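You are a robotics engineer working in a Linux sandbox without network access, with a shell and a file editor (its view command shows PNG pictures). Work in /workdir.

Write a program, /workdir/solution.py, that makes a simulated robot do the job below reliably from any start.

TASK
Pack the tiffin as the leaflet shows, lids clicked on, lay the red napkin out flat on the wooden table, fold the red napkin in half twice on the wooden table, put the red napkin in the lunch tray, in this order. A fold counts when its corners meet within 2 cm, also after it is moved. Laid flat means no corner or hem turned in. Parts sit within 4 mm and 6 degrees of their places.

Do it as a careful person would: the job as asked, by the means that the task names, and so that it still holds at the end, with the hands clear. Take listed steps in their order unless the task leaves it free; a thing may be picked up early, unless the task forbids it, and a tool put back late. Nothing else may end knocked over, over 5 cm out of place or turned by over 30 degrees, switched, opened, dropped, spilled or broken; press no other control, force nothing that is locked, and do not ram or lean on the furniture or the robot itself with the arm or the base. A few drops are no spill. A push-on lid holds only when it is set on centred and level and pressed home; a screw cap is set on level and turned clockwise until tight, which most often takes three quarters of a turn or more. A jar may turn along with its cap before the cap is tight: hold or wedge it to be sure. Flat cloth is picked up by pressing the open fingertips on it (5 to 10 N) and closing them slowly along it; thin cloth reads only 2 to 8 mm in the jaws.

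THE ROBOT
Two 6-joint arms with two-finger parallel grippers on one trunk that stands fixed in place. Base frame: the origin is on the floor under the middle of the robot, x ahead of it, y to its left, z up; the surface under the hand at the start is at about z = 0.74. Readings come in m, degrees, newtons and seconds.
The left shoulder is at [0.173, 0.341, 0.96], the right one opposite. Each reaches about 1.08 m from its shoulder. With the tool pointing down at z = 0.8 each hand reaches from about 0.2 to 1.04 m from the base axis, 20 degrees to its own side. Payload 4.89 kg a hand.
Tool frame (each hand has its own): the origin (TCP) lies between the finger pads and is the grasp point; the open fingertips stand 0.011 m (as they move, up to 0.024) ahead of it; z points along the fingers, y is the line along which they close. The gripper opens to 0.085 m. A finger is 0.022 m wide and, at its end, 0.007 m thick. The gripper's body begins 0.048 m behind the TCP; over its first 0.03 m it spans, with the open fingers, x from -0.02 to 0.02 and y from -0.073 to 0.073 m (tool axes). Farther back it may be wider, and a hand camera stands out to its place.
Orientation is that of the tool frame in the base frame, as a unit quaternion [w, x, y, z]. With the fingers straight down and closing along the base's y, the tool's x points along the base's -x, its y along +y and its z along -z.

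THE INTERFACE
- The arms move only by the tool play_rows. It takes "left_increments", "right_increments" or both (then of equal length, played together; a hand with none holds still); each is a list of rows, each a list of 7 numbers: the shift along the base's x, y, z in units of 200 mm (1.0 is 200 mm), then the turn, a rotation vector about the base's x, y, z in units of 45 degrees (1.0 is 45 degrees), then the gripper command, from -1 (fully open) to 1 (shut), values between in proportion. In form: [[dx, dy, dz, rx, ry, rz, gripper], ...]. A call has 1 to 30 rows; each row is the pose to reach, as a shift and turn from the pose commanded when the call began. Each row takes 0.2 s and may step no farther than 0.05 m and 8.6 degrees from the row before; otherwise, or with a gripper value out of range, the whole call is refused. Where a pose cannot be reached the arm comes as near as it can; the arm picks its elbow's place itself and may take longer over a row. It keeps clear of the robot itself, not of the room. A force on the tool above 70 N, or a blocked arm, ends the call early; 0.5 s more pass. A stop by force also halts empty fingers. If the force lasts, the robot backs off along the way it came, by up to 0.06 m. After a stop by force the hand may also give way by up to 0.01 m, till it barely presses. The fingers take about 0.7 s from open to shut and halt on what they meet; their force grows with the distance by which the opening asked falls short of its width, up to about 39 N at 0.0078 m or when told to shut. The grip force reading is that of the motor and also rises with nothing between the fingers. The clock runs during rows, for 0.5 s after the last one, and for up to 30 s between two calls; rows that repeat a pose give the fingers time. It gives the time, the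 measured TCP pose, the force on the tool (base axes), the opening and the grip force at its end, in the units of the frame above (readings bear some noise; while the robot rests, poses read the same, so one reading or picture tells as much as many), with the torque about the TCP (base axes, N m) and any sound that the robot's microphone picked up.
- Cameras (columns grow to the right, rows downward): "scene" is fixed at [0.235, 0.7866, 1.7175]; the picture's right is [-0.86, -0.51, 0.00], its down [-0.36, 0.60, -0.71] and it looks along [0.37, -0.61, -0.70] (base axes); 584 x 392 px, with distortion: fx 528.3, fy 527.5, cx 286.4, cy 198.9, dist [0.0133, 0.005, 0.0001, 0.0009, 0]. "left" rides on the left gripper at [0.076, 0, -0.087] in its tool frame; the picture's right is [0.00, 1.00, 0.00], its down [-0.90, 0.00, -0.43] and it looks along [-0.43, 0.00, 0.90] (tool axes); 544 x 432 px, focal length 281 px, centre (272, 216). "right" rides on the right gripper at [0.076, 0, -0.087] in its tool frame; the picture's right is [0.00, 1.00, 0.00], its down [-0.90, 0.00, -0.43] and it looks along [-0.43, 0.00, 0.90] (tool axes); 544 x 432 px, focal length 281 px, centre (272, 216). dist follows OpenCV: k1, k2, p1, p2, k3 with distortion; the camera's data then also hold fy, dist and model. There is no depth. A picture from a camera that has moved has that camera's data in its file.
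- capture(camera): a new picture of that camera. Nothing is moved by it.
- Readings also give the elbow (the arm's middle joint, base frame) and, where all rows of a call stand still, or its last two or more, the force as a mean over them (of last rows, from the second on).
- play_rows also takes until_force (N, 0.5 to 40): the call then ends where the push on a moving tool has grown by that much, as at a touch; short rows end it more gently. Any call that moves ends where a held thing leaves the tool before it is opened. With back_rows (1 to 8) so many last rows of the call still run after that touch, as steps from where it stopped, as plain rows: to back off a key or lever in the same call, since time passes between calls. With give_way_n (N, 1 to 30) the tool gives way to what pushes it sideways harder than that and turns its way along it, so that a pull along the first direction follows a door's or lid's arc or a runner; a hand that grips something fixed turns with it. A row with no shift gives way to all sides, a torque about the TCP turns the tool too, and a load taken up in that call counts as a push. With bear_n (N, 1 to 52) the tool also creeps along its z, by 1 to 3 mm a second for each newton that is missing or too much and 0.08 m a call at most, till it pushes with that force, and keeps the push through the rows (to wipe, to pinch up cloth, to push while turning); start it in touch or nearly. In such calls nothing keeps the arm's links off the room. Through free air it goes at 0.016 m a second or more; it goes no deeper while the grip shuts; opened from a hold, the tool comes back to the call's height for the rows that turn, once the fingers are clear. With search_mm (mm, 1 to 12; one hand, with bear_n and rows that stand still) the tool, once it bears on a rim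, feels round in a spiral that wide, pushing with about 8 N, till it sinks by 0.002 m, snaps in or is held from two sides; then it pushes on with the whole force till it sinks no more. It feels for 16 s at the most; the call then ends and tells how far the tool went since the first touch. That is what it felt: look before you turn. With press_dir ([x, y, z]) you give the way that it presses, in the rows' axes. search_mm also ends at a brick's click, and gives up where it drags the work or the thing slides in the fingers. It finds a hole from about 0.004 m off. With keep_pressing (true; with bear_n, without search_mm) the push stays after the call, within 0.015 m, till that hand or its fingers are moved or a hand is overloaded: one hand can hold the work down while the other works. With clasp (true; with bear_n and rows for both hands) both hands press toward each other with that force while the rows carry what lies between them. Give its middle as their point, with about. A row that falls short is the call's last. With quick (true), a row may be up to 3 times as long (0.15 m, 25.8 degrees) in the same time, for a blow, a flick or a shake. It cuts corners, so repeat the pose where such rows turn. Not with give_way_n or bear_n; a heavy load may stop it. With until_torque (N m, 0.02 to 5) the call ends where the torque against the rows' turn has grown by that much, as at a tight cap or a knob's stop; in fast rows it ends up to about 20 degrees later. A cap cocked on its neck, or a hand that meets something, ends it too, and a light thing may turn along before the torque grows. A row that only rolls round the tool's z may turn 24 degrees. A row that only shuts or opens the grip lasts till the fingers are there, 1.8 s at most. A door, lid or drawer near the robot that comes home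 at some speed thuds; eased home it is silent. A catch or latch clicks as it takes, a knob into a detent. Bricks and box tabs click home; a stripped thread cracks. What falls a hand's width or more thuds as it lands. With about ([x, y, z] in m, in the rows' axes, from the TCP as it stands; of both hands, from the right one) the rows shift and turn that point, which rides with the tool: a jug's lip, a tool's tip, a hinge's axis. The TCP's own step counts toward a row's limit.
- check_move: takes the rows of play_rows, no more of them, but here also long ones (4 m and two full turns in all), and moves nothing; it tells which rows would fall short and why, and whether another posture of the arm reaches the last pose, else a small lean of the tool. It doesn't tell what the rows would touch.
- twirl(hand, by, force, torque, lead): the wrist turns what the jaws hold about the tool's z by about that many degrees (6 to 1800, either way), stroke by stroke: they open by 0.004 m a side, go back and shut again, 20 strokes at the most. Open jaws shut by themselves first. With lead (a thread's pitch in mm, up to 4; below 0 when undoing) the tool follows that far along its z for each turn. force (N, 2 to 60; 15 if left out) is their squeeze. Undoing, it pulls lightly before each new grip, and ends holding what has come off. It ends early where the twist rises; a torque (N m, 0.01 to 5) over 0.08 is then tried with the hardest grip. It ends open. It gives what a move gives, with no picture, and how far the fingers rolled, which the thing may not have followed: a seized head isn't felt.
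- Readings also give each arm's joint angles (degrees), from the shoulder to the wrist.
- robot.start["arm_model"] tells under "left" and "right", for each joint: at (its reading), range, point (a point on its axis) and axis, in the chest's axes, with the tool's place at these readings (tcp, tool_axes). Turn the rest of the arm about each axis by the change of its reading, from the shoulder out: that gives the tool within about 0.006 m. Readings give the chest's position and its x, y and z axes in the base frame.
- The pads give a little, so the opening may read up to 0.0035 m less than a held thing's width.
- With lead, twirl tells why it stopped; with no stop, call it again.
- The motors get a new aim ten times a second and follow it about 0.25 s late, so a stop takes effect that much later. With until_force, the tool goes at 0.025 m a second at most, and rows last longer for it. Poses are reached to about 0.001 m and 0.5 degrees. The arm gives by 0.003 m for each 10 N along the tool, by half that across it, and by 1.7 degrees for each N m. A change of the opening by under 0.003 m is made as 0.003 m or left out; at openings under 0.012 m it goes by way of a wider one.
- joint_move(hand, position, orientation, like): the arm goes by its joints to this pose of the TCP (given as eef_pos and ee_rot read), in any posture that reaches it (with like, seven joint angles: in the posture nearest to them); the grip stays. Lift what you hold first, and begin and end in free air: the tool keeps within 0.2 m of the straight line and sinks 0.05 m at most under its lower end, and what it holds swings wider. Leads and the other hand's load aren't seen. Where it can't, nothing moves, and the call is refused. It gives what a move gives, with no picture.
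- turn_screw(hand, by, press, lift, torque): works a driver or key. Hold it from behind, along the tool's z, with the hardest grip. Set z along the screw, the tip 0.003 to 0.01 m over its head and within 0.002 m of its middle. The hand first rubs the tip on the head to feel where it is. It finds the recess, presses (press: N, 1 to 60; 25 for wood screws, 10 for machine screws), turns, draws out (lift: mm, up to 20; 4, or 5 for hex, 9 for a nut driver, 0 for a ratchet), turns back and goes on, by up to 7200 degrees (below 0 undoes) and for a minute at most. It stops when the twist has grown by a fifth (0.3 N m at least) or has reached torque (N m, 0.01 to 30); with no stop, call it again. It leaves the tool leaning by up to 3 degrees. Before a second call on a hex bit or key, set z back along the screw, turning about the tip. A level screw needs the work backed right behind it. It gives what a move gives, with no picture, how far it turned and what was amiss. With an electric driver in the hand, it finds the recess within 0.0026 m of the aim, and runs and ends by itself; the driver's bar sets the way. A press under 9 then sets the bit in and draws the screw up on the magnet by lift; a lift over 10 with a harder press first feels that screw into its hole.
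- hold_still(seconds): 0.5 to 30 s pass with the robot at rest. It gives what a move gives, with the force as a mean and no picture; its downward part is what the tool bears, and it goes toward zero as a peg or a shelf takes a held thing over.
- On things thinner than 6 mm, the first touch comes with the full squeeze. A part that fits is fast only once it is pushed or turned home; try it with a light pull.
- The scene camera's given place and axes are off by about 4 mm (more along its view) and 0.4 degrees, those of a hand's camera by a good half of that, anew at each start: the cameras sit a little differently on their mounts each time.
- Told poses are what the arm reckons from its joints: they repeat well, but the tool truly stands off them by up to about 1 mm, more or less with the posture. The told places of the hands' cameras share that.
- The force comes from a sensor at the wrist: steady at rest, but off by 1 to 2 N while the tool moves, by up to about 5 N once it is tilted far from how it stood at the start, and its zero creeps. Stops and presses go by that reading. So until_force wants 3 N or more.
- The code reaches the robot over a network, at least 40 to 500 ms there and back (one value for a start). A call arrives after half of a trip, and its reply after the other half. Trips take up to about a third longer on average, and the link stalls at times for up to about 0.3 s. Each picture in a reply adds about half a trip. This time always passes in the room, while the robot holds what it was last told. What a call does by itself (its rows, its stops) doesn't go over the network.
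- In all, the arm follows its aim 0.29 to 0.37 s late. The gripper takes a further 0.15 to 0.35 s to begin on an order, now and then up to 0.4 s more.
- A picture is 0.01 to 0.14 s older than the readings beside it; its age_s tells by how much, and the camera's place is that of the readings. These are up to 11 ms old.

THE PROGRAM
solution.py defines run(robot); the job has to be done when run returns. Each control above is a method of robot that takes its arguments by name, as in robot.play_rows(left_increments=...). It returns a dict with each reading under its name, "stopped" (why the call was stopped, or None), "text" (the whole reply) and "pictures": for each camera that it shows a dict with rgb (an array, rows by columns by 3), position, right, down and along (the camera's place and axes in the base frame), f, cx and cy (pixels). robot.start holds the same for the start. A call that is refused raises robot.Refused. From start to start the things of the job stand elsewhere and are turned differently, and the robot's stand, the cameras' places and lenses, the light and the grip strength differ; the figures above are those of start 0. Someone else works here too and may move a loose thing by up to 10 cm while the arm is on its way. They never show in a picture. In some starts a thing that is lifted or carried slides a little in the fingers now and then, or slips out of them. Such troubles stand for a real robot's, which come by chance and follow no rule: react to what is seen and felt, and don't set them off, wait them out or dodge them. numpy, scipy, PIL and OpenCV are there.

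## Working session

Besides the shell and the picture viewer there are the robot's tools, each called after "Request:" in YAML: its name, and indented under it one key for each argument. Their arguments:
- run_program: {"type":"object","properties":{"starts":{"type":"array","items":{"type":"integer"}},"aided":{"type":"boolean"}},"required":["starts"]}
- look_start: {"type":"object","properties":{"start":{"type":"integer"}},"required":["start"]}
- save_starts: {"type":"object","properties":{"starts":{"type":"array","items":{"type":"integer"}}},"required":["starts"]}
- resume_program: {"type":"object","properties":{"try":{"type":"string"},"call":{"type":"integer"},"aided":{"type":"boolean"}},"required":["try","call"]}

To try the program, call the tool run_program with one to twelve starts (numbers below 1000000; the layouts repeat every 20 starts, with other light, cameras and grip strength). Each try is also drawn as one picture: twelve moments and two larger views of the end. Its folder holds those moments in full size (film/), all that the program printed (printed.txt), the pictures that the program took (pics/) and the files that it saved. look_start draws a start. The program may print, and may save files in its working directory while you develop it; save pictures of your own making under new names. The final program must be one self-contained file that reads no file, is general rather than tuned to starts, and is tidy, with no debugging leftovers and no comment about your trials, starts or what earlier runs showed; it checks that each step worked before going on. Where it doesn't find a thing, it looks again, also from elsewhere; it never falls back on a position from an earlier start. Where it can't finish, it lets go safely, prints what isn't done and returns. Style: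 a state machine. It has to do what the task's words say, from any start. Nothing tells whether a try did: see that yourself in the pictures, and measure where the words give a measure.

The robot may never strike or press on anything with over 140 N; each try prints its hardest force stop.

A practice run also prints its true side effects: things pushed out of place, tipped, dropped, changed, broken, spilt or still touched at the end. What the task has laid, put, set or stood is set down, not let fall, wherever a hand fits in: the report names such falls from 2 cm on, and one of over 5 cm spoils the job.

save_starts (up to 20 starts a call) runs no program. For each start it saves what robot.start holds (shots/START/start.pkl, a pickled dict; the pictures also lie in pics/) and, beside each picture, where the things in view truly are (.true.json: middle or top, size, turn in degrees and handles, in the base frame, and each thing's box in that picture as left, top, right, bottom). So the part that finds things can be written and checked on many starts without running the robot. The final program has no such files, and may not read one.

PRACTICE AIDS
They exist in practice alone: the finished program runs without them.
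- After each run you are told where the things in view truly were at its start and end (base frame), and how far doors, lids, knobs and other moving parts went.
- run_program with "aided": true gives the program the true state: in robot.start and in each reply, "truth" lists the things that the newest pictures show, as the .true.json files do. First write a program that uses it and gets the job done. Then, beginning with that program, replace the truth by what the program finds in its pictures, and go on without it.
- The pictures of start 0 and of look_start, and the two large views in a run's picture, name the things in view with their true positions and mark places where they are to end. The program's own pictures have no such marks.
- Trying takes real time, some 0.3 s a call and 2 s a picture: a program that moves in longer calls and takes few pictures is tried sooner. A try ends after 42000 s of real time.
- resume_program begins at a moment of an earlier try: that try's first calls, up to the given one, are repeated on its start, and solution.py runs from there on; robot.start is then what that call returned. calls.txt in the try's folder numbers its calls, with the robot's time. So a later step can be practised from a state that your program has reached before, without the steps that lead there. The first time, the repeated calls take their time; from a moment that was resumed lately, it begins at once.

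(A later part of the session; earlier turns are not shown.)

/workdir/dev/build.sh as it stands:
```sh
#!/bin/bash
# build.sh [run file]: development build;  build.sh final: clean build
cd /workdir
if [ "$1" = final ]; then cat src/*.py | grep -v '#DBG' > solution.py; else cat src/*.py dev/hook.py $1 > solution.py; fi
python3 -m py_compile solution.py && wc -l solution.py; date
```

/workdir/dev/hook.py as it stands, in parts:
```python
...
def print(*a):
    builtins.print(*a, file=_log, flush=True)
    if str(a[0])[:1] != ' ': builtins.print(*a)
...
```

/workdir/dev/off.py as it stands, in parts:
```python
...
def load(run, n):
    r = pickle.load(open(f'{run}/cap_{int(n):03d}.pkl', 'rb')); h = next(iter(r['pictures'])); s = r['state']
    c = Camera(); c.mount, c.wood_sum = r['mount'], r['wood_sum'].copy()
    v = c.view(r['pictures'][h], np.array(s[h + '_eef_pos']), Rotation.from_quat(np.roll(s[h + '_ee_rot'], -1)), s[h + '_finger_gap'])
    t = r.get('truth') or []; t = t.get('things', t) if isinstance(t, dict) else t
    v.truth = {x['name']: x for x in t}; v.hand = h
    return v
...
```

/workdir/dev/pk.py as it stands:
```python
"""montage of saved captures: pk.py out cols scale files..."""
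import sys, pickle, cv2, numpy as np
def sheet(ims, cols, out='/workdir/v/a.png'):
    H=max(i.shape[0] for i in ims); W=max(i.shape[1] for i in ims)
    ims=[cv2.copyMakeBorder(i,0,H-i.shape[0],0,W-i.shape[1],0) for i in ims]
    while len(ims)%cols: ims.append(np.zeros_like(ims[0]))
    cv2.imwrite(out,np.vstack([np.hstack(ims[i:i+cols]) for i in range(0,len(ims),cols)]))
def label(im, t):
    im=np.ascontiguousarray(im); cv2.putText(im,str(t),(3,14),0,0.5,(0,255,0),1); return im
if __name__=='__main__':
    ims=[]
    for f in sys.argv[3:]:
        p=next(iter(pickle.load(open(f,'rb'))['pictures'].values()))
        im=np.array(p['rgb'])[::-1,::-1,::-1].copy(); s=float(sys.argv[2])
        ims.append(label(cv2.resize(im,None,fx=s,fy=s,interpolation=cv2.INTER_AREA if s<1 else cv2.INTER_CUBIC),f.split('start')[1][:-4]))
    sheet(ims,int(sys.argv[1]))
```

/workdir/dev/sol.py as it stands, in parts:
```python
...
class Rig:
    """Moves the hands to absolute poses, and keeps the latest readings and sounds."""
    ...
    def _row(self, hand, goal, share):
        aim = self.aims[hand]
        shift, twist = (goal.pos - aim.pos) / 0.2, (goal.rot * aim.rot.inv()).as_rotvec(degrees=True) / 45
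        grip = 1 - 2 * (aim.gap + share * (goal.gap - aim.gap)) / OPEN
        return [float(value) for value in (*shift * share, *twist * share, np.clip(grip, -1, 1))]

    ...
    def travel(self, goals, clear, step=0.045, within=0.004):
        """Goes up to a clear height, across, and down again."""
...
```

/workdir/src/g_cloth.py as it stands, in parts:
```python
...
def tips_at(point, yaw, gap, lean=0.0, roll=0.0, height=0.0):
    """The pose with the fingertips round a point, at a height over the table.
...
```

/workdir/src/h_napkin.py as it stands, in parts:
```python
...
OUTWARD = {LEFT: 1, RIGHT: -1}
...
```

```bash
cd /workdir && cat dev/h_carryover.py | sed -n 90,164p; cat dev/f.sh dev/pics.sh dev/crops.py dev/res.py; ls runs | tail -15
```

```text
        def holding(ahead, height, lean=15):
            return {hand: tips_at(self.spot(ahead, (0.173 - inside - gap / 2) * side), 0, 0.0, lean, height=height) for hand, side in OUTWARD.items()}

        poses, inward = {}, {}
        for hand, corner in self.far_corners().items():
            yaw = np.clip(self.sheet.pointing(corner) - 45 * OUTWARD[hand], -30, 30)
            inward[hand] = toward(yaw - 90 * OUTWARD[hand])
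            poses[hand] = tips_at(corner + inside * inward[hand] - K['back'] * toward(yaw), yaw, gap, K['lean'])
        self.hands.hover(poses, self.sheet)
        self.hands.bear_on(poses, 6)
        peek(self, 'press', poses)  #DBG
        self.hands.pinch(inward, 6)
        peek(self, 'pinch', poses)  #DBG
        self.hands.carry(holding(0.34, 0.04))
        for way in ((0.1, 0.38), (-0.04, 0.38, 5), (-0.04, 0.08, 5), (0.22, 0.08), (0.335, 0.03)):
            self.hands.carry(holding(*way), 0.023)
        self.hands.carry(holding(0.35, 0.005, K['lean']), 0.01)
        peek(self, 'down', poses)  #DBG
        self.hands.unpinch({hand: -side * LEFTWARD for hand, side in OUTWARD.items()}, 4, gap + 0.008)
        peek(self, 'released', poses)  #DBG

    # -- folding it

    def fold_once(self):
        """Lifts the napkin by its middle line, so that the halves hang together, and lays them down sideways."""
        far_left, far_right, near_right, near_left = self.sheet.corners
        near, far = (near_left + near_right) / 2, (far_left + far_right) / 2
        along, yaw = unit(far - near), heading(far - near)
        aside = K.get('aside', -0.003) * toward(yaw + 90)
        poses = {LEFT: tips_at(near + 0.018 * along + aside, yaw, 0.04, 10), RIGHT: tips_at(far - 0.01 * along + aside, yaw, 0.04, 15)}
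        span = length(far - near) - 0.028 + K.get('taut', 0)

        def holding(left, height, x=0):
            return {LEFT: tips_at(self.spot(0.03 + x, left), 0, 0.0, 10, height=height),
                    RIGHT: tips_at(self.spot(0.03 + x + span, left), 0, 0.0, 15, height=height)}

        self.hands.hover(poses, self.sheet)
        self.hands.bear_on(poses, 6)
        self.hands.pinch(dict.fromkeys(poses, 0 * UP), 6)
        peek(self, 'pinch', poses)  #DBG
        self.hands.carry(holding(0.0, 0.19))
        peek(self, 'up', [])  #DBG
        crease = np.clip(0.01 - self.lane, 0.04, 0.12)
        self.hands.carry(holding(crease - 0.2, 0.18))
        peek(self, 'side', [])  #DBG
        self.hands.carry(holding(crease, 0.008))
        peek(self, 'down', [])  #DBG
        self.hands.release(poses, 0.03, 0.06 * UP + 0.03 * LEFTWARD)

    def fold_twice(self):
        """Carries the far end of the halved napkin over to its near end."""
        far_left, far_right, near_right, near_left = self.sheet.corners
        along = unit(far_left + far_right - near_left - near_right)
        yaw, across = heading(along), np.cross(UP, along)
        starts = {LEFT: far_left - 0.022 * across - 0.019 * along, RIGHT: far_right + 0.03 * across - 0.019 * along}
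        ways = {LEFT: (near_left - far_left) @ along + 0.063, RIGHT: (near_right - far_right) @ along + 0.063}

        def holding(share, height, gap=0.0):
            return {hand: tips_at(starts[hand] + share * ways[hand] * along, yaw - 90 * side, gap, 12 + 10 * side,
                                  side * (2 - 42 * share), height) for hand, side in OUTWARD.items()}

        poses = holding(0.0, 0.0, 0.05)
        self.hands.hover(poses, self.sheet)
        self.hands.bear_on(poses, 10)
        peek(self, 'press', poses)  #DBG
        self.hands.pinch(dict.fromkeys(poses, -along), 10)
        peek(self, 'pinch', poses)  #DBG
        for share, height in ((0.1, 0.03), (0.3, 0.09), (0.6, 0.1), (0.9, 0.06)):
            self.hands.carry(holding(share, height))
        self.hands.carry(holding(1.0, 0.018), 0.01)
        peek(self, 'down', poses)  #DBG
        self.hands.release(poses, 0.02, 0.022 * UP - 0.05 * along)
        self.rig.move({hand: tips_at(self.rig.pos(hand), yaw - 90 * side, AJAR, 12, height=0.07) for hand, side in OUTWARD.items()}, within=0.03)


#!/bin/bash
# f.sh "from-regex" [run]: compact log from the first line that matches
cd /workdir; n=$(ls runs | tail -1 | cut -d_ -f1); for d in $(ls -dv runs/${2:-$n}_*); do echo "== ${d#*_} $(grep -m1 '^ K' $d/log.txt)"; sed -n "/$1/,\$p" $d/log.txt | grep -E "${3:-SEEN|PEEK|^[^ ]}" | sed -e 's/.*| TRUE/ SEEN/' -e 's/ PEEK//' -e 's/ open [0-9.]*//' -e 's/ call / c/' -e 's/ pic / p/' -e 's/gaps //'; done
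#!/bin/bash
# pics.sh run "starts" "tags": the files of the first peek with each tag
for s in $2; do for t in $3; do p=$(grep -m1 "PEEK $t" /workdir/runs/$1_start$s/log.txt | sed 's/.* pic \([0-9]*\).*/\1/'); [ -n "$p" ] && printf "/workdir/runs/$1_start$s/cap_%03d.pkl " $p; done; done
"""crops.py cols scale x0 y0 x1 y1 caps... (crop in the upright picture)"""
import sys, pickle, cv2, numpy as np
from pk import sheet, label
x0,y0,x1,y1=map(int,sys.argv[3:7]); s=float(sys.argv[2]); ims=[]
for f in sys.argv[7:]:
    p=next(iter(pickle.load(open(f,'rb'))['pictures'].values()))
    im=np.array(p['rgb'])[y0:y1,x0:x1,::-1].copy()
    ims.append(label(cv2.resize(im,None,fx=s,fy=s,interpolation=cv2.INTER_AREA if s<1 else cv2.INTER_CUBIC),f.split('start')[1][:-4]))
sheet(ims,int(sys.argv[1]))
"""res(list of (try, call, K), steps): builds a solution.py for resume_program"""
import re, subprocess, numpy as np
def res(items, steps, base={}):
    table = []
    for name, call, k in items:
        log = open(f'runs/{name}/log.txt').read()
        mount = eval(re.search(r' MOUNT (.*)', log)[1])
        m = list(re.finditer(r'  tray (\[\[.*?\]\]) lane (\S+) edge (\S+)', log, re.S))[-1]
        tray = (np.array(re.findall(r'-?[\d.]+', m[1]), float).reshape(4, 3) / 1000).round(4).tolist()
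        t = float(open(f'runs/{name}/calls.txt').read().split('\n')[call - 1].split()[1])
        table.append((int(name.split('start')[1]), t, mount, tray, float(m[2]), float(m[3]), k, call))
    open('dev/_r.py', 'w').write(f'''
def run(robot):
    counted(robot); K['peek'] = 1; K.update({base!r})
    _, _, mount, tray, lane, edge, k, call = min({table!r}, key=lambda r: abs(r[1] - robot.start['time_s']))
    K.update(k); print(' K', k); _calls[0] = call
    job = Job(robot); job.rig.cameras[LEFT].mount = np.array(mount)
    n = Napkin(job.rig, job.tiffin); n.tray, n.lane, n.edge = np.array(tray), lane, edge
    print(' MOUNT', mount); print('  tray', n.tray * 1000, 'lane', lane, 'edge', edge)
    try:
        for step in K.get('steps', {steps!r}).split(): getattr(n, step)()
    except Trouble as e: print(step, e)
''')
    ts = sorted(r[1] for r in table); assert len(ts) < 2 or np.diff(ts).min() > 0.15, ts
    subprocess.run(['dev/build.sh', 'dev/_r.py'])
058_start7
058_start8
058_start9
059_start0
059_start1
059_start10
059_start11
059_start2
059_start3
059_start4
059_start5
059_start6
059_start7
059_start8
059_start9
```

```bash
cd /workdir && cat src/b_view.py src/e_tiffin.py
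```

```text
# ---------------------------------------------------------------- pictures

class View:
    """A hand camera's picture. What the fingers hide, or lies outside it, reads as NaN."""

    def __init__(self, picture, tcp, rot, gap, mount, gains):
        self.picture, self.tcp, self.rot = picture, tcp, rot
        self.remount(mount)
        self.raw = np.array(picture['rgb'], np.float32)
        self.balanced = cv2.GaussianBlur(np.float32(np.minimum(self.raw * gains, 255 * gains.min())), (0, 0), 0.7)
        hidden = self._fingers(gap)
        self.raw[hidden] = self.balanced[hidden] = np.nan

    def remount(self, mount):
        """Corrects the told camera pose by a shift and a turn in the camera's own axes."""
        axes = np.column_stack([self.picture[key] for key in ('right', 'down', 'along')])
        self.origin = np.asarray(self.picture['position']) + axes @ mount[:3]
        self.axes = axes @ Rotation.from_rotvec(mount[3:]).as_matrix()

    def _fingers(self, gap):
        inner, tip = gap / 2 - 0.002, tip_length(gap) + 0.002
        sections = [(tip, 0.013, inner, inner + 0.011), (tip - 0.036, 0.013, inner, inner + 0.019),
                    (tip - 0.056, 0.020, inner * 0.7, inner + 0.032), (-0.07, 0.020, 0.0, 0.075)]
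        mask = np.zeros(self.raw.shape[:2], np.uint8)
        for side in (-1, 1):
            for pair in zip(sections, sections[1:]):
                box = [[x, side * y, z] for z, half, *span in pair for x in (-half, half) for y in span]
                outline = self.pixels(self.tcp + self.rot.apply(box))
                cv2.fillConvexPoly(mask, cv2.convexHull(outline.astype(np.int32)), 1)
        return mask > 0

    def pixels(self, points):
        local = (points - self.origin) @ self.axes
        depth = np.maximum(local[..., 2:], 1e-3)
        return local[..., :2] / depth * self.picture['f'] + [self.picture['cx'], self.picture['cy']]

    def on_plane(self, pixels, point, normal):
        """Where the pixels' rays meet a plane."""
        flat = (pixels - [self.picture['cx'], self.picture['cy']]) / self.picture['f']
        rays = np.column_stack([flat, np.ones(len(flat))]) @ self.axes.T
        return self.origin + rays * ((point - self.origin) @ normal / (rays @ normal))[:, None]

    def colours(self, points, raw=False):
        pixels = self.pixels(points).astype(np.float32).reshape(-1, points.shape[-2], 2)
        rgb = cv2.remap(self.raw if raw else self.balanced, pixels, None, cv2.INTER_LINEAR, borderValue=(np.nan,) * 3)
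        return rgb.reshape(points.shape)


class Camera:
    """What is learnt about a hand camera: how it sits on its mount, and its colour cast."""
    WOOD = np.array([1.0, 0.82, 0.62])

    def __init__(self):
        self.mount = np.zeros(6)
        self.wood_sum = self.WOOD.copy()

    def view(self, picture, tcp, rot, gap):
        colours = np.asarray(picture['rgb'], float)[::3, ::3].reshape(-1, 3)
        r, g, b = colours.T
        wood = colours[(r > 120) & (r < 245) & (g > 0.68 * r) & (g < r) & (b > 0.35 * r) & (b < 0.85 * g)]
        if len(wood):
            self.wood_sum += len(wood) * np.median(wood / wood[:, :1], 0)
        gains = self.WOOD / self.wood_sum
        return View(picture, tcp, rot, gap, self.mount, gains / gains[1])


def plan_grid(centre, half, step):
    """A level square of points; its rows run along x and its columns along y."""
    ticks = np.arange(-half, half + step / 2, step)
    return centre + np.stack(np.meshgrid(ticks, ticks, 0.0, indexing='ij'), -1)[:, :, 0]


def grey(rgb):
    return rgb.mean(-1)


def white(rgb):
    return rgb.min(-1)


def blue(rgb):
    return rgb[..., 2]


def yellow(rgb):
    return np.minimum(rgb[..., 0], rgb[..., 1]) - rgb[..., 2]


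def lemon(rgb):
    """Above zero for yellows, below for wood and browns."""
    return 2.5 * rgb[..., 1] - 1.5 * rgb[..., 0] - rgb[..., 2]


def orange(rgb):
    return rgb[..., 0] - rgb[..., 1]


def cyan(rgb):
    return np.minimum(rgb[..., 1], rgb[..., 2]) - rgb[..., 0]


def navy(rgb):
    return rgb[..., 2] - np.maximum(rgb[..., 0], rgb[..., 1]) - np.abs(rgb[..., 0] - rgb[..., 1])


def patch_corners(grid, mask):
    """The corners of the rectangle round the largest patch of a plan mask; None if there is none."""
    mask = ndimage.binary_opening(mask, np.ones((2, 2)))
    labels, count = ndimage.label(ndimage.binary_dilation(mask))
    if not count:
        return None
    largest = mask & (labels == np.bincount(labels[mask]).argmax())
    return cv2.boxPoints(cv2.minAreaRect(grid[largest][:, :2].astype(np.float32))).astype(float)


def depth_inside(corners, point):
    """How far a point lies inside an outline; below zero outside it."""
    return cv2.pointPolygonTest(np.float32(corners)[:, :2].copy(), (float(point[0]), float(point[1])), True)


# ---------------------------------------------------------------- packing the tiffin

@dataclass(frozen=True)
class Grasp:
    entry: float        # opening on the way down
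    squeeze: float      # opening asked for to hold the part
    width: float        # what the jaws then read
    leeway: float       # by how much that reading may differ
    release: float      # opening that lets it go
    depth: float        # of the fingertips under the traced rim
    seat: float         # height of that rim over the bottom tin's rim, once the part is in its place
    top: float = 0.0    # of the part's highest point over the traced rim
    side: float = 0.0   # of the jaws from the part's axis


GRASPS = {
    TIN: Grasp(0.024, 0.0, 0.0042, 0.0027, 0.018, 0.018, 0.0, side=0.0505),
    TUB: Grasp(0.060, 0.039, 0.0437, 0.0027, 0.052, 0.015, -0.015),
    TUB_LID: Grasp(0.066, 0.047, 0.0517, 0.0027, 0.059, 0.0085, -0.0095, top=0.0015),
    RING: Grasp(0.016, 0.048, 0.047, 0.005, 0.028, 0.0045, -0.023, top=0.002),
    CUTLET_TIN: Grasp(0.022, 0.0, 0.0042, 0.0027, 0.018, 0.018, 0.043, side=0.0505),
    LID: Grasp(0.050, 0.0, 0.026, 0.003, 0.045, -0.011, 0.0455, top=0.026),
}
COVERS = (CUTLET_TIN, LID)
LOOKOUTS = [(0.52, 0.27, 1.10), (0.55, 0.40, 1.05), (0.55, 0.14, 1.05), (0.72, 0.36, 1.02), (0.72, 0.18, 1.02),
            (0.42, 0.30, 1.02), (0.60, -0.02, 1.08), (0.60, 0.55, 1.08)]
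CLICKS = ('snap', 'click')


class Tiffin:
    """Packs the tiffin with the left hand."""

    def __init__(self, rig):
        self.rig = rig
        self.places = {}    # part: where it was last seen
        self.packed = []
        self.board = None   # its corners
        self.held = None    # the part in the jaws
        self.offset = None  # of the middle of its rim, in the tool's axes

    # -- looking

    def top(self):
        """Height of the highest part that is not in the hand."""
        tops = [disc.centre[2] + GRASPS[part].top for part, disc in self.places.items() if part is not self.held]
        return max(tops + [BOARD + CUTLET_TIN.height])

    def seat(self, part):
        """Where the middle of the part's rim belongs."""
        return self.places[TIN].centre + GRASPS[part].seat * UP

    def look_from(self, pos, yaw=0.0):
        self.rig.travel({LEFT: Pose(np.array(pos), down(yaw), OPEN)}, self.top() + 0.045, within=0.15)
        return self.rig.look(LEFT)

    def looks(self, part, point):
        """How a part looks at a point: down in the tin the ring shows only its top face."""
        return SUNK_RING if part is RING and TIN in self.places and length(point - self.seat(RING)) < 0.01 else part

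    def spot(self, view, part, around, reach):
        """Seeks the part at the height of a point first, then at the other heights where it could lie."""
        loose = BOARD + part.height
        highest = loose if part is TIN else max(BOARD + TIN.height + GRASPS[part].seat, loose + TIN.height)
        fits = []
        for z in [around[2], *np.arange(loose, highest + 0.01, 0.014)]:
            fits.append(spot(view, self.looks(part, at(around, z)), at(around, z), reach))
            if fits[-1][1] > 0.7 or part not in self.places:
                break
        return max(fits, key=lambda fit: fit[1])[0]

    def spot_anywhere(self, view, part):
        return self.spot(view, part, at(view.tcp + [0.08, 0, 0], BOARD + part.height), view.tcp[2] - BOARD)

    def survey(self):
        """Looks over the table until every part has been seen."""
        for lookout in LOOKOUTS:
            view = self.look_from(lookout)
            for part in GRASPS:
                disc = part not in self.places and self.spot_anywhere(view, part)
                if disc:
                    self.places[part] = disc
            if len(self.places) == len(GRASPS):
                return self.find_board()
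        raise Trouble('not found: ' + ', '.join(part.name for part in GRASPS if part not in self.places))

    def find_board(self):
        middle = np.mean([disc.centre for disc in self.places.values()], 0)
        grid = plan_grid(at(middle, BOARD), 0.3, 0.004)
        for shift in (0.0, -0.08, 0.08):
            r, g, b = np.moveaxis(self.look_from(at(middle + [shift, 0, 0], 1.08)).colours(grid), -1, 0)
            self.board = patch_corners(grid, (b > 1.04 * r) & (b < 1.35 * r) & (g > r) & (r > 60))
            if self.board is not None and depth_inside(self.board, self.board.mean(0)) > TIN.radius:
                return
        raise Trouble('the board under the parts is not to be seen')

    def close_views(self, part, guess, yaws):
        """Pictures of the part from close by and from several sides, with its pose in each; None if it is not there."""
        views, discs = [], []
        # With the hand a little past the part, the camera looks down into the tin.
        past = 0.03 if part is CUTLET_TIN or length((guess - self.seat(TIN))[:2]) < 0.1 else 0.0
        for yaw in yaws:
            view = self.look_from(at(guess + past * toward(yaw), max(guess[2] + 0.08, self.top() + 0.045)), yaw)
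            disc = self.spot(view, part, guess, 0.03)
            if not disc:
                return None
            views.append(view)
            discs.append(disc)
        return views, discs

    def guesses(self, part):
        """Places to seek a part: where it was, where a wider look shows it, in the stack, all over the table."""
        last = self.places[part].centre
        yield last
        for count, lookout in enumerate([at(last - [0.04, 0, 0], 1.02)] + LOOKOUTS):
            disc = self.spot_anywhere(self.look_from(lookout), part)
            if disc:
                yield disc.centre
            if count == 0 and part is not TIN:
                yield self.seat(part)

    def find(self, part, yaws):
        for guess in self.guesses(part):
            found = self.close_views(part, guess, yaws)
            if found:
                return found
        raise Trouble(f'the {part.name} is not to be seen')

    def measure(self, part):
        """The part's pose from two sides."""
        views, discs = self.find(part, (-70, 20))
        guess = Disc.of(np.mean([disc.numbers() for disc in discs], 0))
        tries = around_pose(guess, 0.003, 0.001, 12, np.arange(-0.008, 0.009, 0.002))
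        disc, share = best_fit(views, self.looks(part, guess.centre), tries, (1, 1, 0.01, 1, 1))
        report(self.rig, 'measure', part, disc, share)  #DBG
        if share < 0.45:
            self.places[part] = discs[-1]
            raise Trouble(f'the pictures of the {part.name} do not agree')
        if depth_inside(self.board, disc.centre) > 0.008 and abs(disc.centre[2] - part.height - BOARD) < 0.002:
            disc = Disc(at(disc.centre, BOARD + part.height), UP)
        elif np.radians(disc.tilt) * 2 * part.radius < 0.6 * (BOARD - TABLE):
            disc.axis = UP
        self.places[part] = disc
        return disc

    def calibrate(self):
        """Finds out how the camera sits on the hand."""
        views, discs = self.find(CUTLET_TIN, (70, -10, -90))
        fits = [fit_pose([view], CUTLET_TIN, disc)[0] for view, disc in zip(views, discs)]
        mount, disc = fit_mount(views, CUTLET_TIN, fits)
        report(self.rig, f'mount {mount * 1000}', CUTLET_TIN, disc, agreement(views, CUTLET_TIN, disc))  #DBG
        if length(mount[:3]) > 0.015 or agreement(views, CUTLET_TIN, disc) < 0.45:
            raise Trouble('the pictures for the camera check do not agree')
        self.rig.cameras[LEFT].mount = mount
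        self.places[CUTLET_TIN] = disc

    def follow(self, view, part, disc, height_spread=0.0005):
        """How far the part is from where it is expected, if a picture shows it about there and so tilted; else None."""
        spread = (1, 1, height_spread, 0.005, 0.005)
        found, share = best_fit([view], part, around_pose(disc, 0.004, 0.0007, 0), spread, disc)
        report(self.rig, f'follow {(found.centre - disc.centre) * 1000}', part, found, share)  #DBG
        return at(found.centre - disc.centre, 0) if share > 0.4 else None

    def shift_stack(self, shift):
        for part in [TIN] + self.packed:
            self.places[part] = Disc(self.places[part].centre + at(shift, 0), UP)

    def follow_stack(self, view):
        """Notes where the stack stands, by its uppermost tin. Gives how far it has moved."""
        part = CUTLET_TIN if CUTLET_TIN in self.packed else TIN
        shift = self.follow(view, part, Disc(self.seat(part), UP))
        if shift is None:
            now = spot(view, part, self.seat(part), 0.12)[0]
            if not now or now.tilt > 4:
                raise Trouble(f'the {part.name} no longer stands where it did')
            shift = at(now.centre - self.seat(part), 0)
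        if length(shift) > 0.0015:
            self.shift_stack(shift)
        return length(shift)

    def room(self, part, point):
        """How much room a part would have all round, standing on the board at a point."""
        gaps = [length((point - place.centre)[:2]) - other.radius - part.radius
                for other, place in self.places.items() if other is not part and other not in self.packed]
        return min(gaps + [depth_inside(self.board, point) - 0.7 * part.radius])

    def free_spot(self, part):
        points = plan_grid(at(self.board.mean(0), BOARD), 0.15, 0.005).reshape(-1, 3)
        return max(points, key=lambda point: self.room(part, point) - 0.3 * stretch(LEFT, point))

    # -- picking up

    def grasp_pose(self, part, disc):
        """The way of holding the part that leaves the fingers most room and turns the wrist least."""
        grasp = GRASPS[part]
        tip = tip_length(grasp.width)
        half = max(grasp.entry, grasp.squeeze) / 2
        hull = [[x, side * (half + out), tip - back] for x in (-0.012, 0.012) for side in (-1, 1)
                for out, back in ((0.008, 0.0), (0.015, 0.03), (0.032, 0.05))] + [[0.1, 0, -0.065]]

        def merit(pose):
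            points = pose.pos + pose.rot.apply(hull)
            room = [0.012, 3 * (points[:, 2].min() - TABLE)]
            for other, place in self.places.items():
                if other is not part:
                    beside = np.linalg.norm((points - place.centre)[:, :2], axis=-1) - other.radius
                    over = points[:, 2] - place.centre[2] - GRASPS[other].top
                    room.append(np.maximum(np.abs(beside) if GRASPS[other].side else beside, over).min())
            return min(room) - 0.002 * (pose.rot * down().inv()).magnitude() - 0.2 * stretch(LEFT, pose.pos)

        poses = []
        for yaw, side in itertools.product(range(-90, 91, 15), (-grasp.side, grasp.side)):
            rot = swing(UP, disc.axis) * down(yaw)
            poses.append(Pose(disc.centre + rot.apply([0, side, grasp.depth - tip]), rot, grasp.entry))
        return max(poses, key=merit)

    def jaws_hold(self, part):
        return abs(self.rig.gap(LEFT) - GRASPS[part].width) < GRASPS[part].leeway

    def pick(self, part, disc):
        rig, grasp = self.rig, GRASPS[part]
        pose = self.grasp_pose(part, disc)
        rig.travel({LEFT: pose.shifted(disc.axis * (grasp.depth + grasp.top + 0.035))}, self.top() + 0.04, step=0.03)
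        touched = rig.feel({LEFT: pose}, step=0.005)
        shift = self.follow(rig.look(LEFT), part, disc)
        if shift is None or length(shift) > 0.003 or (touched and length(rig.pos(LEFT) - pose.pos) > 0.004):
            raise Trouble(f'the {part.name} is not between the fingers')
        if touched:
            rig.play({LEFT: rig.here(LEFT).shifted(0.003 * disc.axis)})
        rig.grip([LEFT], grasp.squeeze, rows=3)
        if not self.jaws_hold(part):
            rig.grip([LEFT], grasp.squeeze)
        if not self.jaws_hold(part):
            rig.grip([LEFT], grasp.entry)
            raise Trouble(f'the jaws did not close on the {part.name}')
        self.held, self.offset = part, rig.rot(LEFT).inv().apply(disc.centre - rig.pos(LEFT))
        self.offset[1] = np.sign(self.offset[1]) * grasp.side

    def in_hand(self):
        """Where the held part should be, by the way it was gripped."""
        rot = self.rig.rot(LEFT)
        return Disc(self.rig.pos(LEFT) + rot.apply(self.offset), rot.apply(-UP))

    def check_hold(self, view):
        """Makes sure that the part still sits in the jaws as it was gripped."""
        part, expected = self.held, self.in_hand()
        shift = self.follow(view, part, expected, height_spread=0.0015)
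        if shift is None and part is RING and not colours_suit(view, part, expected):
            self.held = None
        if shift is None or length(shift) > 0.003:
            raise Trouble(f'the {part.name} has slipped')

    # -- setting down

    def carrying(self, centre):
        """The pose that holds the part level with the middle of its rim at a point."""
        aim = self.rig.aims[LEFT]
        rot = swing(aim.rot.apply(-UP), UP) * aim.rot
        return Pose(centre - rot.apply(self.offset), rot, aim.gap)

    def carry(self, point):
        """Carries the part low over the others to above a point."""
        part = self.held
        pose = self.carrying(at(point, self.top() + part.height + 0.01))
        self.rig.travel({LEFT: pose}, pose.pos[2], step=0.02, within=0.0015)
        if not self.jaws_hold(part):
            self.held = None
            raise Trouble(f'the {part.name} slipped out of the fingers')

    def let_go(self):
        rig, grasp = self.rig, GRASPS[self.held]
        rig.grip([LEFT], grasp.release, rows=3)
        self.held = None
        away = rig.rot(LEFT).apply([0, 0, -(grasp.depth + grasp.top + 0.025)])
        rig.play({LEFT: rig.here(LEFT).shifted(away)}, step=0.008)

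    def set_down(self):
        """Stands the held part on a free spot of the board."""
        part = self.held
        point = self.free_spot(part)
        self.carry(point)
        self.rig.feel({LEFT: self.carrying(at(point, TABLE + part.height - 0.004))})
        self.places[part] = Disc(at(point, BOARD + part.height), UP)
        self.let_go()

    def waiting_place(self, part):
        """Where the held part leaves the stack in view: over it, or beside it if it would hide it."""
        if part not in COVERS:
            return self.seat(part)
        aside = self.rig.rot(LEFT).apply([0, 0.105, 0])
        side = self.offset[1] if GRASPS[part].side else aside @ (self.rig.pos(LEFT) - self.seat(part))
        return self.seat(part) + np.copysign(1, side) * aside

    def lower_into_place(self, part, nudge):
        """Lowers the held part until it rests. Says whether it went home."""
        rig = self.rig
        goal = at(self.places[TUB if part is TUB_LID else TIN].centre, self.seat(part)[2]) + nudge
        self.carry(goal)
        pose = self.carrying(goal)
        if part is RING:
            # The fingers are inside the ring, so they can only go down as far as the tub's lid.
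            pose = pose.at_height(self.seat(TUB_LID)[2] + GRASPS[TUB_LID].top + tip_length(GRASPS[RING].release))
            rig.feel({LEFT: pose}, step=0.003)
            home = rig.pos(LEFT)[2] < pose.pos[2] + 0.005
        else:
            rests = rig.feel({LEFT: pose.shifted(-0.008 * UP)}, step=0.003)
            print('   short', round((rig.pos(LEFT)[2] - pose.pos[2]) * 1000, 1), rests)  #DBG
            if 0.0025 < rig.pos(LEFT)[2] - pose.pos[2] < 0.007:
                rig.press([LEFT], 6, rows=2, search_mm=2)
                print('SEARCHED', part.name, (rig.pos(LEFT) - pose.pos) * 1000)  #DBG
            home = rests and rig.pos(LEFT)[2] < pose.pos[2] + 0.0025
        return home and (part in COVERS or self.follow_stack(rig.look(LEFT)) < 0.003)

    def insert(self, part, nudge):
        for _ in range(3):
            self.carry(self.waiting_place(part))
            view = self.rig.look(LEFT)
            self.check_hold(view)
            if self.follow_stack(view) < 0.004:
                break
        if not self.lower_into_place(part, nudge):
            raise Trouble(f'the {part.name} does not go into its place')
        self.places[part] = Disc(self.seat(part), UP)
        self.let_go()

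    # -- the steps

    def stand_tin(self):
        """Says whether the bottom tin stands level and well on the board; moves it to such a place if not."""
        if CUTLET_TIN in self.packed:
            self.shift_stack(self.measure(CUTLET_TIN).centre - self.seat(CUTLET_TIN))
            return True
        disc = self.measure(TIN)
        for part in self.packed:
            if length(self.places[part].centre - self.seat(part)) > 0.004:
                self.places[part] = Disc(self.seat(part), UP)
        no_better_place = self.room(TIN, self.free_spot(TIN)) < 0.012
        if disc.tilt < 2 and (depth_inside(self.board, disc.centre) > 0.7 * TIN.radius or no_better_place):
            return True
        self.pick(TIN, disc)
        self.set_down()
        return False

    def put(self, part, failures):
        """Says whether a part is seen to sit in its place; moves it there, or to a level spot first, if not."""
        disc = self.measure(part)
        miss = disc.centre - self.seat(part)
        if part in COVERS and abs(miss[2]) < 0.0025 and disc.tilt < 2:
            # Only a cover that is nested in the stack lies this low and level.
            self.shift_stack(miss)
        elif part not in COVERS and length(miss[:2]) < 0.01:
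            self.follow_stack(self.rig.look(LEFT))
        miss = disc.centre - self.seat(part)
        if length(miss[:2]) < 0.004 and abs(miss[2]) < 0.0035 and disc.tilt < 6:
            return True
        self.place(part, failures)
        return False

    def place(self, part, failures):
        """Moves a part to its seat, aiming a little to one side after repeated failures."""
        disc = self.places[part]
        self.pick(part, disc)
        self.rig.sounds = ''
        if disc.tilt > 2:
            self.set_down()
        else:
            self.insert(part, 0.0013 * toward(137 * failures) * (failures > 2))

    def click(self, part):
        """Presses on the middle of a lid, harder and harder, until it is heard to snap."""
        rig = self.rig
        pose = Pose(self.seat(part) + (GRASPS[part].top + tip_length(0)) * UP, down(), 0.0)
        rig.travel({LEFT: pose.shifted(0.03 * UP)}, self.top() + 0.04)
        rig.grip([LEFT], 0.0)
        if not rig.feel({LEFT: pose.shifted(-0.007 * UP)}) or rig.pos(LEFT)[2] > pose.pos[2] + 0.004:
            raise Trouble(f'the {part.name} is not under the fingers')
        for force in (20, 30, 40, 52):
            rig.press([LEFT], force, rows=6)
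            if any(sound in rig.sounds for sound in CLICKS):
                break
        rig.play({LEFT: pose.shifted(0.05 * UP)}, step=0.01)
        return any(sound in rig.sounds for sound in CLICKS)
```

```bash
cd /workdir && cp -r src dev/src_059 && for s in 0 1 2 3 4 5 6 7 8 9 10 11; do echo -n "$s: "; grep -A3 '  tray' runs/059_start$s/log.txt | head -4 | tr -d '\n'; echo; done
cat > dev/x.py <<'EOF'
def run(robot):
    rig = Rig(robot)
    def poses(x, y, roll, lean, h=0.0, half=0.07):
        return {hand: tips_at([x, y + side * half], -90 * side, 0.05, lean, side * roll, h) for hand, side in OUTWARD.items()}
    rig.travel(poses(0.5, 0, 0, 12, 0.2), 1.0)
    first = True
    def check(tag, goals):
        nonlocal first
        r = robot.check_move(**{hand + '_increments': [rig._row(hand, g, s) for s in (0.25, 0.5, 0.75, 1)] for hand, g in goals.items()})
        if first: print({k: v for k, v in r.items() if k != 'pictures'}); first = False
        print(tag, r['text'][:230].replace('\n', ' '))
    for y in (0.0, -0.07, -0.15):
        for roll in (-35, -45, -55):
            check((0.35, y, roll), poses(0.35, y, roll, 12))
    for lean in (0, 6):
        check(('lean', lean), poses(0.45, 0, -45, lean))
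    for x, y in ((0.44, -0.475), (0.44, -0.275), (0.65, -0.475), (0.65, -0.37)):
        for lean in (12, 25):
            check(('tray', x, y, lean), poses(x, y, -35, lean))
            check(('over tray', x, y, lean), poses(x + 0.15, y, -35, lean, 0.2))
EOF
dev/build.sh dev/x.py
```

```text
0:   tray [[ 526.6 -205.6  758. ] [ 529.2 -448.4  758. ] [ 795.6 -445.5  758. ] [ 793.  -202.7  758. ]] lane -0.005658795952796936 edge 0.5000000000000003
1:   tray [[ 453.6 -593.   758. ] [ 721.6 -593.   758. ] [ 721.6 -351.   758. ] [ 453.6 -351.   758. ]] lane -0.15511008155345918 edge 0.40200000000000025
2:   tray [[ 507.2 -304.   758. ] [ 507.2 -542.   758. ] [ 769.2 -542.   758. ] [ 769.2 -304.   758. ]] lane -0.10701866996288299 edge 0.4510000000000003
3:   tray [[ 456.  -541.2  758. ] [ 720.  -541.2  758. ] [ 720.  -303.2  758. ] [ 456.  -303.2  758. ]] lane -0.10713982385396957 edge 0.40100000000000025
4:   tray [[ 604.9 -543.4  758. ] [ 866.9 -543.4  758. ] [ 866.9 -303.4  758. ] [ 604.9 -303.4  758. ]] lane -0.10984458577632904 edge 0.5500000000000004
5:   tray [[ 609.6 -442.   758. ] [ 871.6 -442.   758. ] [ 871.6 -204.   758. ] [ 609.6 -204.   758. ]] lane -0.0033066923618316653 edge 0.5510000000000004
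6:   tray [[ 509.5 -494.9  758. ] [ 771.5 -494.9  758. ] [ 771.5 -254.9  758. ] [ 509.5 -254.9  758. ]] lane -0.05814874720573425 edge 0.4510000000000003
7:   tray [[ 483.5 -541.   758. ] [ 746.8 -547.8  758. ] [ 753.  -309.1  758. ] [ 489.7 -302.2  758. ]] lane -0.10279441428184509 edge 0.4500000000000003
8:   tray [[ 503.5 -543.1  758. ] [ 765.5 -543.1  758. ] [ 765.5 -305.1  758. ] [ 503.5 -305.1  758. ]] lane -0.1071683446764946 edge 0.4510000000000003
9:   tray [[ 410.4 -154.1  758. ] [ 410.4 -390.1  758. ] [ 672.4 -390.1  758. ] [ 672.4 -154.1  758. ]] lane 0.04149872261285782 edge 0.3510000000000002
10:   tray [[ 557.  -443.2  758. ] [ 823.  -443.2  758. ] [ 823.  -203.2  758. ] [ 557.  -203.2  758. ]] lane -0.010616993427276612 edge 0.49900000000000033
11:   tray [[ 456.1 -253.7  758. ] [ 456.1 -493.7  758. ] [ 720.1 -493.7  758. ] [ 720.1 -253.7  758. ]] lane -0.062105482339859006 edge 0.40100000000000025
1527 solution.py
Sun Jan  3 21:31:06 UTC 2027
```

Request:
run_program:
  starts: [0]
  aided: true

```text
start 0: the program ran to its end; ended at 6 s after 29 calls; force stops 0; side effects: none; picture: runs/060_start0/film.png
truly, at the start (base frame, m): bottom tiffin tin middle [0.676, 0.269, 0.771], turned -90.0 degrees; mini mayo tub middle [0.575, 0.343, 0.762], turned 104.0 degrees; cooling ring middle [0.681, 0.401, 0.758], turned -90.0 degrees; cutlet tin middle [0.814, 0.269, 0.773], turned -90.0 degrees; white tub lid middle [0.556, 0.26, 0.755], turned -48.0 degrees; tiffin lid middle [0.814, 0.399, 0.765], turned -90.0 degrees; red napkin middle [0.734, 0.007, 0.754], its own corners [[0.901, 0.091, 0.741], [0.894, -0.089, 0.744], [0.569, -0.078, 0.741], [0.573, 0.087, 0.742]], 40% lying open; wooden table top [0.892, 0.005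, 0.74], turned -90.0 degrees; lunch tray top [0.665, -0.324, 0.744], turned -89.0 degrees; lunch tray middle [0.665, -0.324, 0.749], turned -89.0 degrees
truly, at the end (base frame, m): bottom tiffin tin middle [0.676, 0.269, 0.771], turned -90.0 degrees; mini mayo tub middle [0.575, 0.343, 0.762], turned 104.0 degrees; cooling ring middle [0.681, 0.401, 0.758], turned -90.0 degrees; cutlet tin middle [0.814, 0.269, 0.773], turned -90.0 degrees; white tub lid middle [0.556, 0.26, 0.755], turned -48.0 degrees; tiffin lid middle [0.814, 0.399, 0.765], turned -90.0 degrees; red napkin middle [0.734, 0.007, 0.754], its own corners [[0.901, 0.091, 0.741], [0.894, -0.089, 0.744], [0.569, -0.078, 0.741], [0.573, 0.087, 0.742]], 40% lying open; wooden table top [0.892, 0.005, 0.74], turned -90.0 degrees; lunch tray middle [0.665, -0.324, 0.749], turned -89.0 degrees; tiffin board middle [0.706, 0.333, 0.744], turned -90.0 degrees
all short: row 4 (row 4: the arm would meet the robot's body; short by 0.029 m and 6.0 degrees; no clear posture reaches the last pose from here; it does with the tool turned by [3.0, 15.0, -2.0] degrees about the
(0.35, -0.15, -35) right hand would fall short: row 4 (row 4: the arm would meet the robot's body; short by 0.068 m and 8.0 degrees; another posture of the arm reaches the last pose)
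(0.35, -0.15, -45) right hand would fall short: row 3, 4 (row 3: the arm would meet the robot's body; short by 0.006 m and 1.0 degrees; no clear posture reaches the last pose from here; it does with the tool turned by [-6.0, -10.0, -9.0] degrees abo
(0.35, -0.15, -55) left hand would fall short: row 4 (row 4: the arm would meet the robot's body; short by 0.03 m and 5.0 degrees; no clear posture reaches the last pose from here; it does with the tool turned by [3.0, 15.0, -2.0] degrees about the 
('lean', 0) every row is in reach
('lean', 6) every row is in reach
('tray', 0.44, -0.475, 12) left hand would fall short: row 4 (row 4: the arm would meet the other arm; short by 0.052 m and 4.0 degrees; another posture of the arm reaches the last pose)
('over tray', 0.44, -0.475, 12) every row is in reach
('tray', 0.44, -0.475, 25) every row is in reach
('over tray', 0.44, -0.475, 25) every row is in reach
('tray', 0.44, -0.275, 12) right hand would fall short: row 4 (row 4: the arm would meet the robot's body; short by 0.063 m and 6.0 degrees; another posture of the arm reaches the last pose)
('over tray', 0.44, -0.275, 12) every row is in reach
('tray', 0.44, -0.275, 25) right hand would fall short: row 4 (row 4: the arm would meet the robot's body; short by 0.072 m and 8.0 degrees; another posture of the arm reaches the last pose)
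('over tray', 0.44, -0.275, 25) every row is in reach
('tray', 0.65, -0.475, 12) every row is in reach
('over tray', 0.65, -0.475, 12) left hand would fall short: row 4 (row 4: joint 3 at its end (1 is at the shoulder); short by 0.085 m and 5.0 degrees; no clear posture reaches the last pose from here)
('tray', 0.65, -0.475, 25) every row is in reach
('over tray', 0.65, -0.475, 25) left hand would fall short: row 4 (row 4: joint 3 at its end (1 is at the shoulder); short by 0.05 m and 3.0 degrees; no clear posture reaches the last pose from here)
('tray', 0.65, -0.37, 12) every row is in reach
('over tray', 0.65, -0.37, 12) every row is in reach
('tray', 0.65, -0.37, 25) every row is in reach
('over tray', 0.65, -0.37, 25) every row is in reach
```

```bash
cd /workdir && head -9 runs/060_start0/printed.txt | cut -c1-420; python3 - <<'EOF'
import json,glob
for s in range(20):
    f=glob.glob(f'shots/{s}/pics/*scene*.true.json')[0]
    t=json.load(open(f))
    th=t['things'] if isinstance(t,dict) and 'things' in t else t
    d={x['name']:x for x in th}
    tr=d.get('lunch tray'); tb=d.get('wooden table')
    print(s, tr and (tr.get('centre') or tr.get('top')), {k:v for k,v in tb.items() if k in('centre','top','size','top_centre')} if tb else None)
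EOF
cat dev/kin.py
```

```text
{'stopped': None, 'text': 'every row is in reach', 'every row is in reach': '', 'truth': [{'name': 'bottom tiffin tin', 'centre': [0.676, 0.269, 0.771], 'size': [0.104, 0.104, 0.046], 'yaw': -90.0, 'tilt': 0, 'foot_top_z': [0.748, 0.794]}, {'name': 'mini mayo tub', 'centre': [0.575, 0.343, 0.762], 'size': [0.044, 0.044, 0.028], 'yaw': 104.0, 'tilt': 0, 'foot_top_z': [0.748, 0.776]}, {'name': 'cooling ring', 'centre':
(0.35, 0.0, -35) every row is in reach
(0.35, 0.0, -45) every row is in reach
(0.35, 0.0, -55) left hand would fall short: row 4 (row 4: the arm would meet the robot's body; short by 0.031 m and 6.0 degrees; no clear posture reaches the last pose from here; it does with the tool turned by [3.0, 15.0, -2.0] degrees about the
(0.35, -0.07, -35) every row is in reach
(0.35, -0.07, -45) right hand would fall short: row 4 (row 4: the arm would meet the robot's body; short by 0.02 m and 3.0 degrees; no clear posture reaches the last pose from here; it does with the tool turned by [2.0, -15.0, -2.0] degrees about th
(0.35, -0.07, -55) left hand would fall short: row 4 (row 4: the arm would meet the robot's body; short by 0.029 m and 6.0 degrees; no clear posture reaches the last pose from here; it does with the tool turned by [3.0, 15.0, -2.0] degrees about the
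(0.35, -0.15, -35) right hand would fall short: row 4 (row 4: the arm would meet the robot's body; short by 0.068 m and 8.0 degrees; another posture of the arm reaches the last pose)
(0.35, -0.15, -45) right hand would fall short: row 3, 4 (row 3: the arm would meet the robot's body; short by 0.006 m and 1.0 degrees; no clear posture reaches the last pose from here; it does with the tool turned by [-6.0, -10.0, -9.0] degrees abo
0 [0.665, -0.324, 0.749] {'top': [0.892, 0.005, 0.74], 'size': [0.94, 0.773]}
1 [0.591, -0.473, 0.749] {'top': [0.793, -0.145, 0.74], 'size': [0.94, 0.773]}
2 [0.641, -0.423, 0.749] None
3 [0.591, -0.423, 0.749] {'top': [0.792, -0.095, 0.74], 'size': [0.94, 0.773]}
4 [0.741, -0.423, 0.744] {'top': [0.942, -0.095, 0.74], 'size': [0.94, 0.773]}
5 [0.741, -0.323, 0.749] {'top': [0.942, 0.005, 0.74], 'size': [0.94, 0.773]}
6 [0.641, -0.373, 0.749] {'top': [0.842, -0.045, 0.74], 'size': [0.94, 0.773]}
7 [0.619, -0.427, 0.749] {'top': [0.843, -0.095, 0.74], 'size': [0.94, 0.773]}
8 [0.641, -0.423, 0.749] {'top': [0.843, -0.095, 0.74], 'size': [0.94, 0.773]}
9 [0.541, -0.273, 0.749] {'top': [0.742, 0.055, 0.74], 'size': [0.94, 0.773]}
10 [0.691, -0.323, 0.749] {'top': [0.892, 0.005, 0.74], 'size': [0.94, 0.773]}
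11 [0.591, -0.373, 0.749] {'top': [0.793, -0.045, 0.74], 'size': [0.94, 0.773]}
12 [0.641, -0.273, 0.749] {'top': [0.842, 0.055, 0.74], 'size': [0.94, 0.773]}
13 [0.577, -0.373, 0.749] {'top': [0.793, -0.045, 0.74], 'size': [0.94, 0.773]}
14 [0.691, -0.323, 0.749] {'top': [0.892, 0.005, 0.74], 'size': [0.94, 0.773]}
15 [0.591, -0.423, 0.749] {'top': [0.793, -0.095, 0.74], 'size': [0.94, 0.773]}
16 [0.691, -0.423, 0.749] {'top': [0.893, -0.095, 0.74], 'size': [0.94, 0.773]}
17 [0.691, -0.323, 0.749] {'top': [0.892, 0.005, 0.74], 'size': [0.94, 0.773]}
18 [0.641, -0.373, 0.749] {'top': [0.842, -0.045, 0.74], 'size': [0.94, 0.773]}
19 [0.591, -0.423, 0.749] {'top': [0.793, -0.095, 0.74], 'size': [0.94, 0.773]}
import numpy as np, pickle
from base import *
S = pickle.load(open('/workdir/shots/19/start.pkl', 'rb'))
def fk(h, q):
    m = S['arm_model'][h]; R = np.eye(3); t = np.array([0, 0, 0.96]); pts = []; axs = []
    for a, p, at, qi in zip(m['axis'], m['point'], m['at'], q):
        pts.append(R @ p + t); axs.append(R @ a)
        Rj = Rot.from_rotvec(np.array(a) * (qi - at), degrees=True).as_matrix()
        t = t + R @ (p - Rj @ p); R = R @ Rj
    return R @ m['tcp'] + t, R @ np.array(m['tool_axes']).T, np.array(pts), np.array(axs)
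def ik(h, p, R):
    m = S['arm_model'][h]; q = np.array(m['at'], float); R = R.as_matrix()
    for i in range(200):
        x, M, pts, axs = fk(h, q)
        e = np.r_[p - x, 0.2 * Rot.from_matrix(R @ M.T).as_rotvec()]
        if np.linalg.norm(e) < 1e-4: break
        J = np.vstack([np.cross(axs, x - pts).T, 0.2 * axs.T])
        dq = np.degrees(J.T @ np.linalg.solve(J @ J.T + 1e-3 * np.eye(6), e))
        q += dq * min(1, 15 / np.abs(dq).max()); q[3] = max(q[3], 2)
    return q, np.linalg.norm(e)
def caps(h, q):
    x, M, P, A = fk(h, q)
    T = lambda v: x + M @ v
    u = lambda v: v / np.linalg.norm(v)
    w3 = T([0, 0, -0.242])
    return {'fore': (P[3], P[4], 0.042), 'w1': (P[4] - 0.02 * u(P[5] - P[4]), P[5], 0.042), 'w2': (P[5] - 0.02 * u(w3 - P[5]), w3, 0.042), 'w3': (T([0, 0, -0.262]), T([0, 0, -0.1]), 0.042),
            'cam': (T([0.078, 0, -0.095]), T([0.04, 0, -0.11]), 0.022), 'box': (T([-0.045, 0, -0.085]), T([-0.045, 0, -0.105]), 0.017), 'fing': (T([0, 0.05, -0.06]), T([0, -0.05, -0.06]), 0.022)}
def segd(a, b):
    t = np.linspace(0, 1, 25)[:, None]
    A = a[0] + t * (a[1] - a[0]); B = b[0] + t * (b[1] - b[0])
    return np.linalg.norm(A[:, None] - B[None], axis=2).min() - a[2] - b[2]
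def pair(pl, Rl, pr, Rr):
    ql, el = ik('left', tip(pl, Rl), Rl); qr, er = ik('right', tip(pr, Rr), Rr)
    cl, cr = caps('left', ql), caps('right', qr)
    d = min((segd(a, b), i, j) for i, a in cl.items() for j, b in cr.items())
    return 'err %.3f %.3f elbow %.0f %.0f j6 %.0f %.0f clear %.3f %s %s' % (el, er, ql[3], qr[3], ql[6], qr[6], *d)
```

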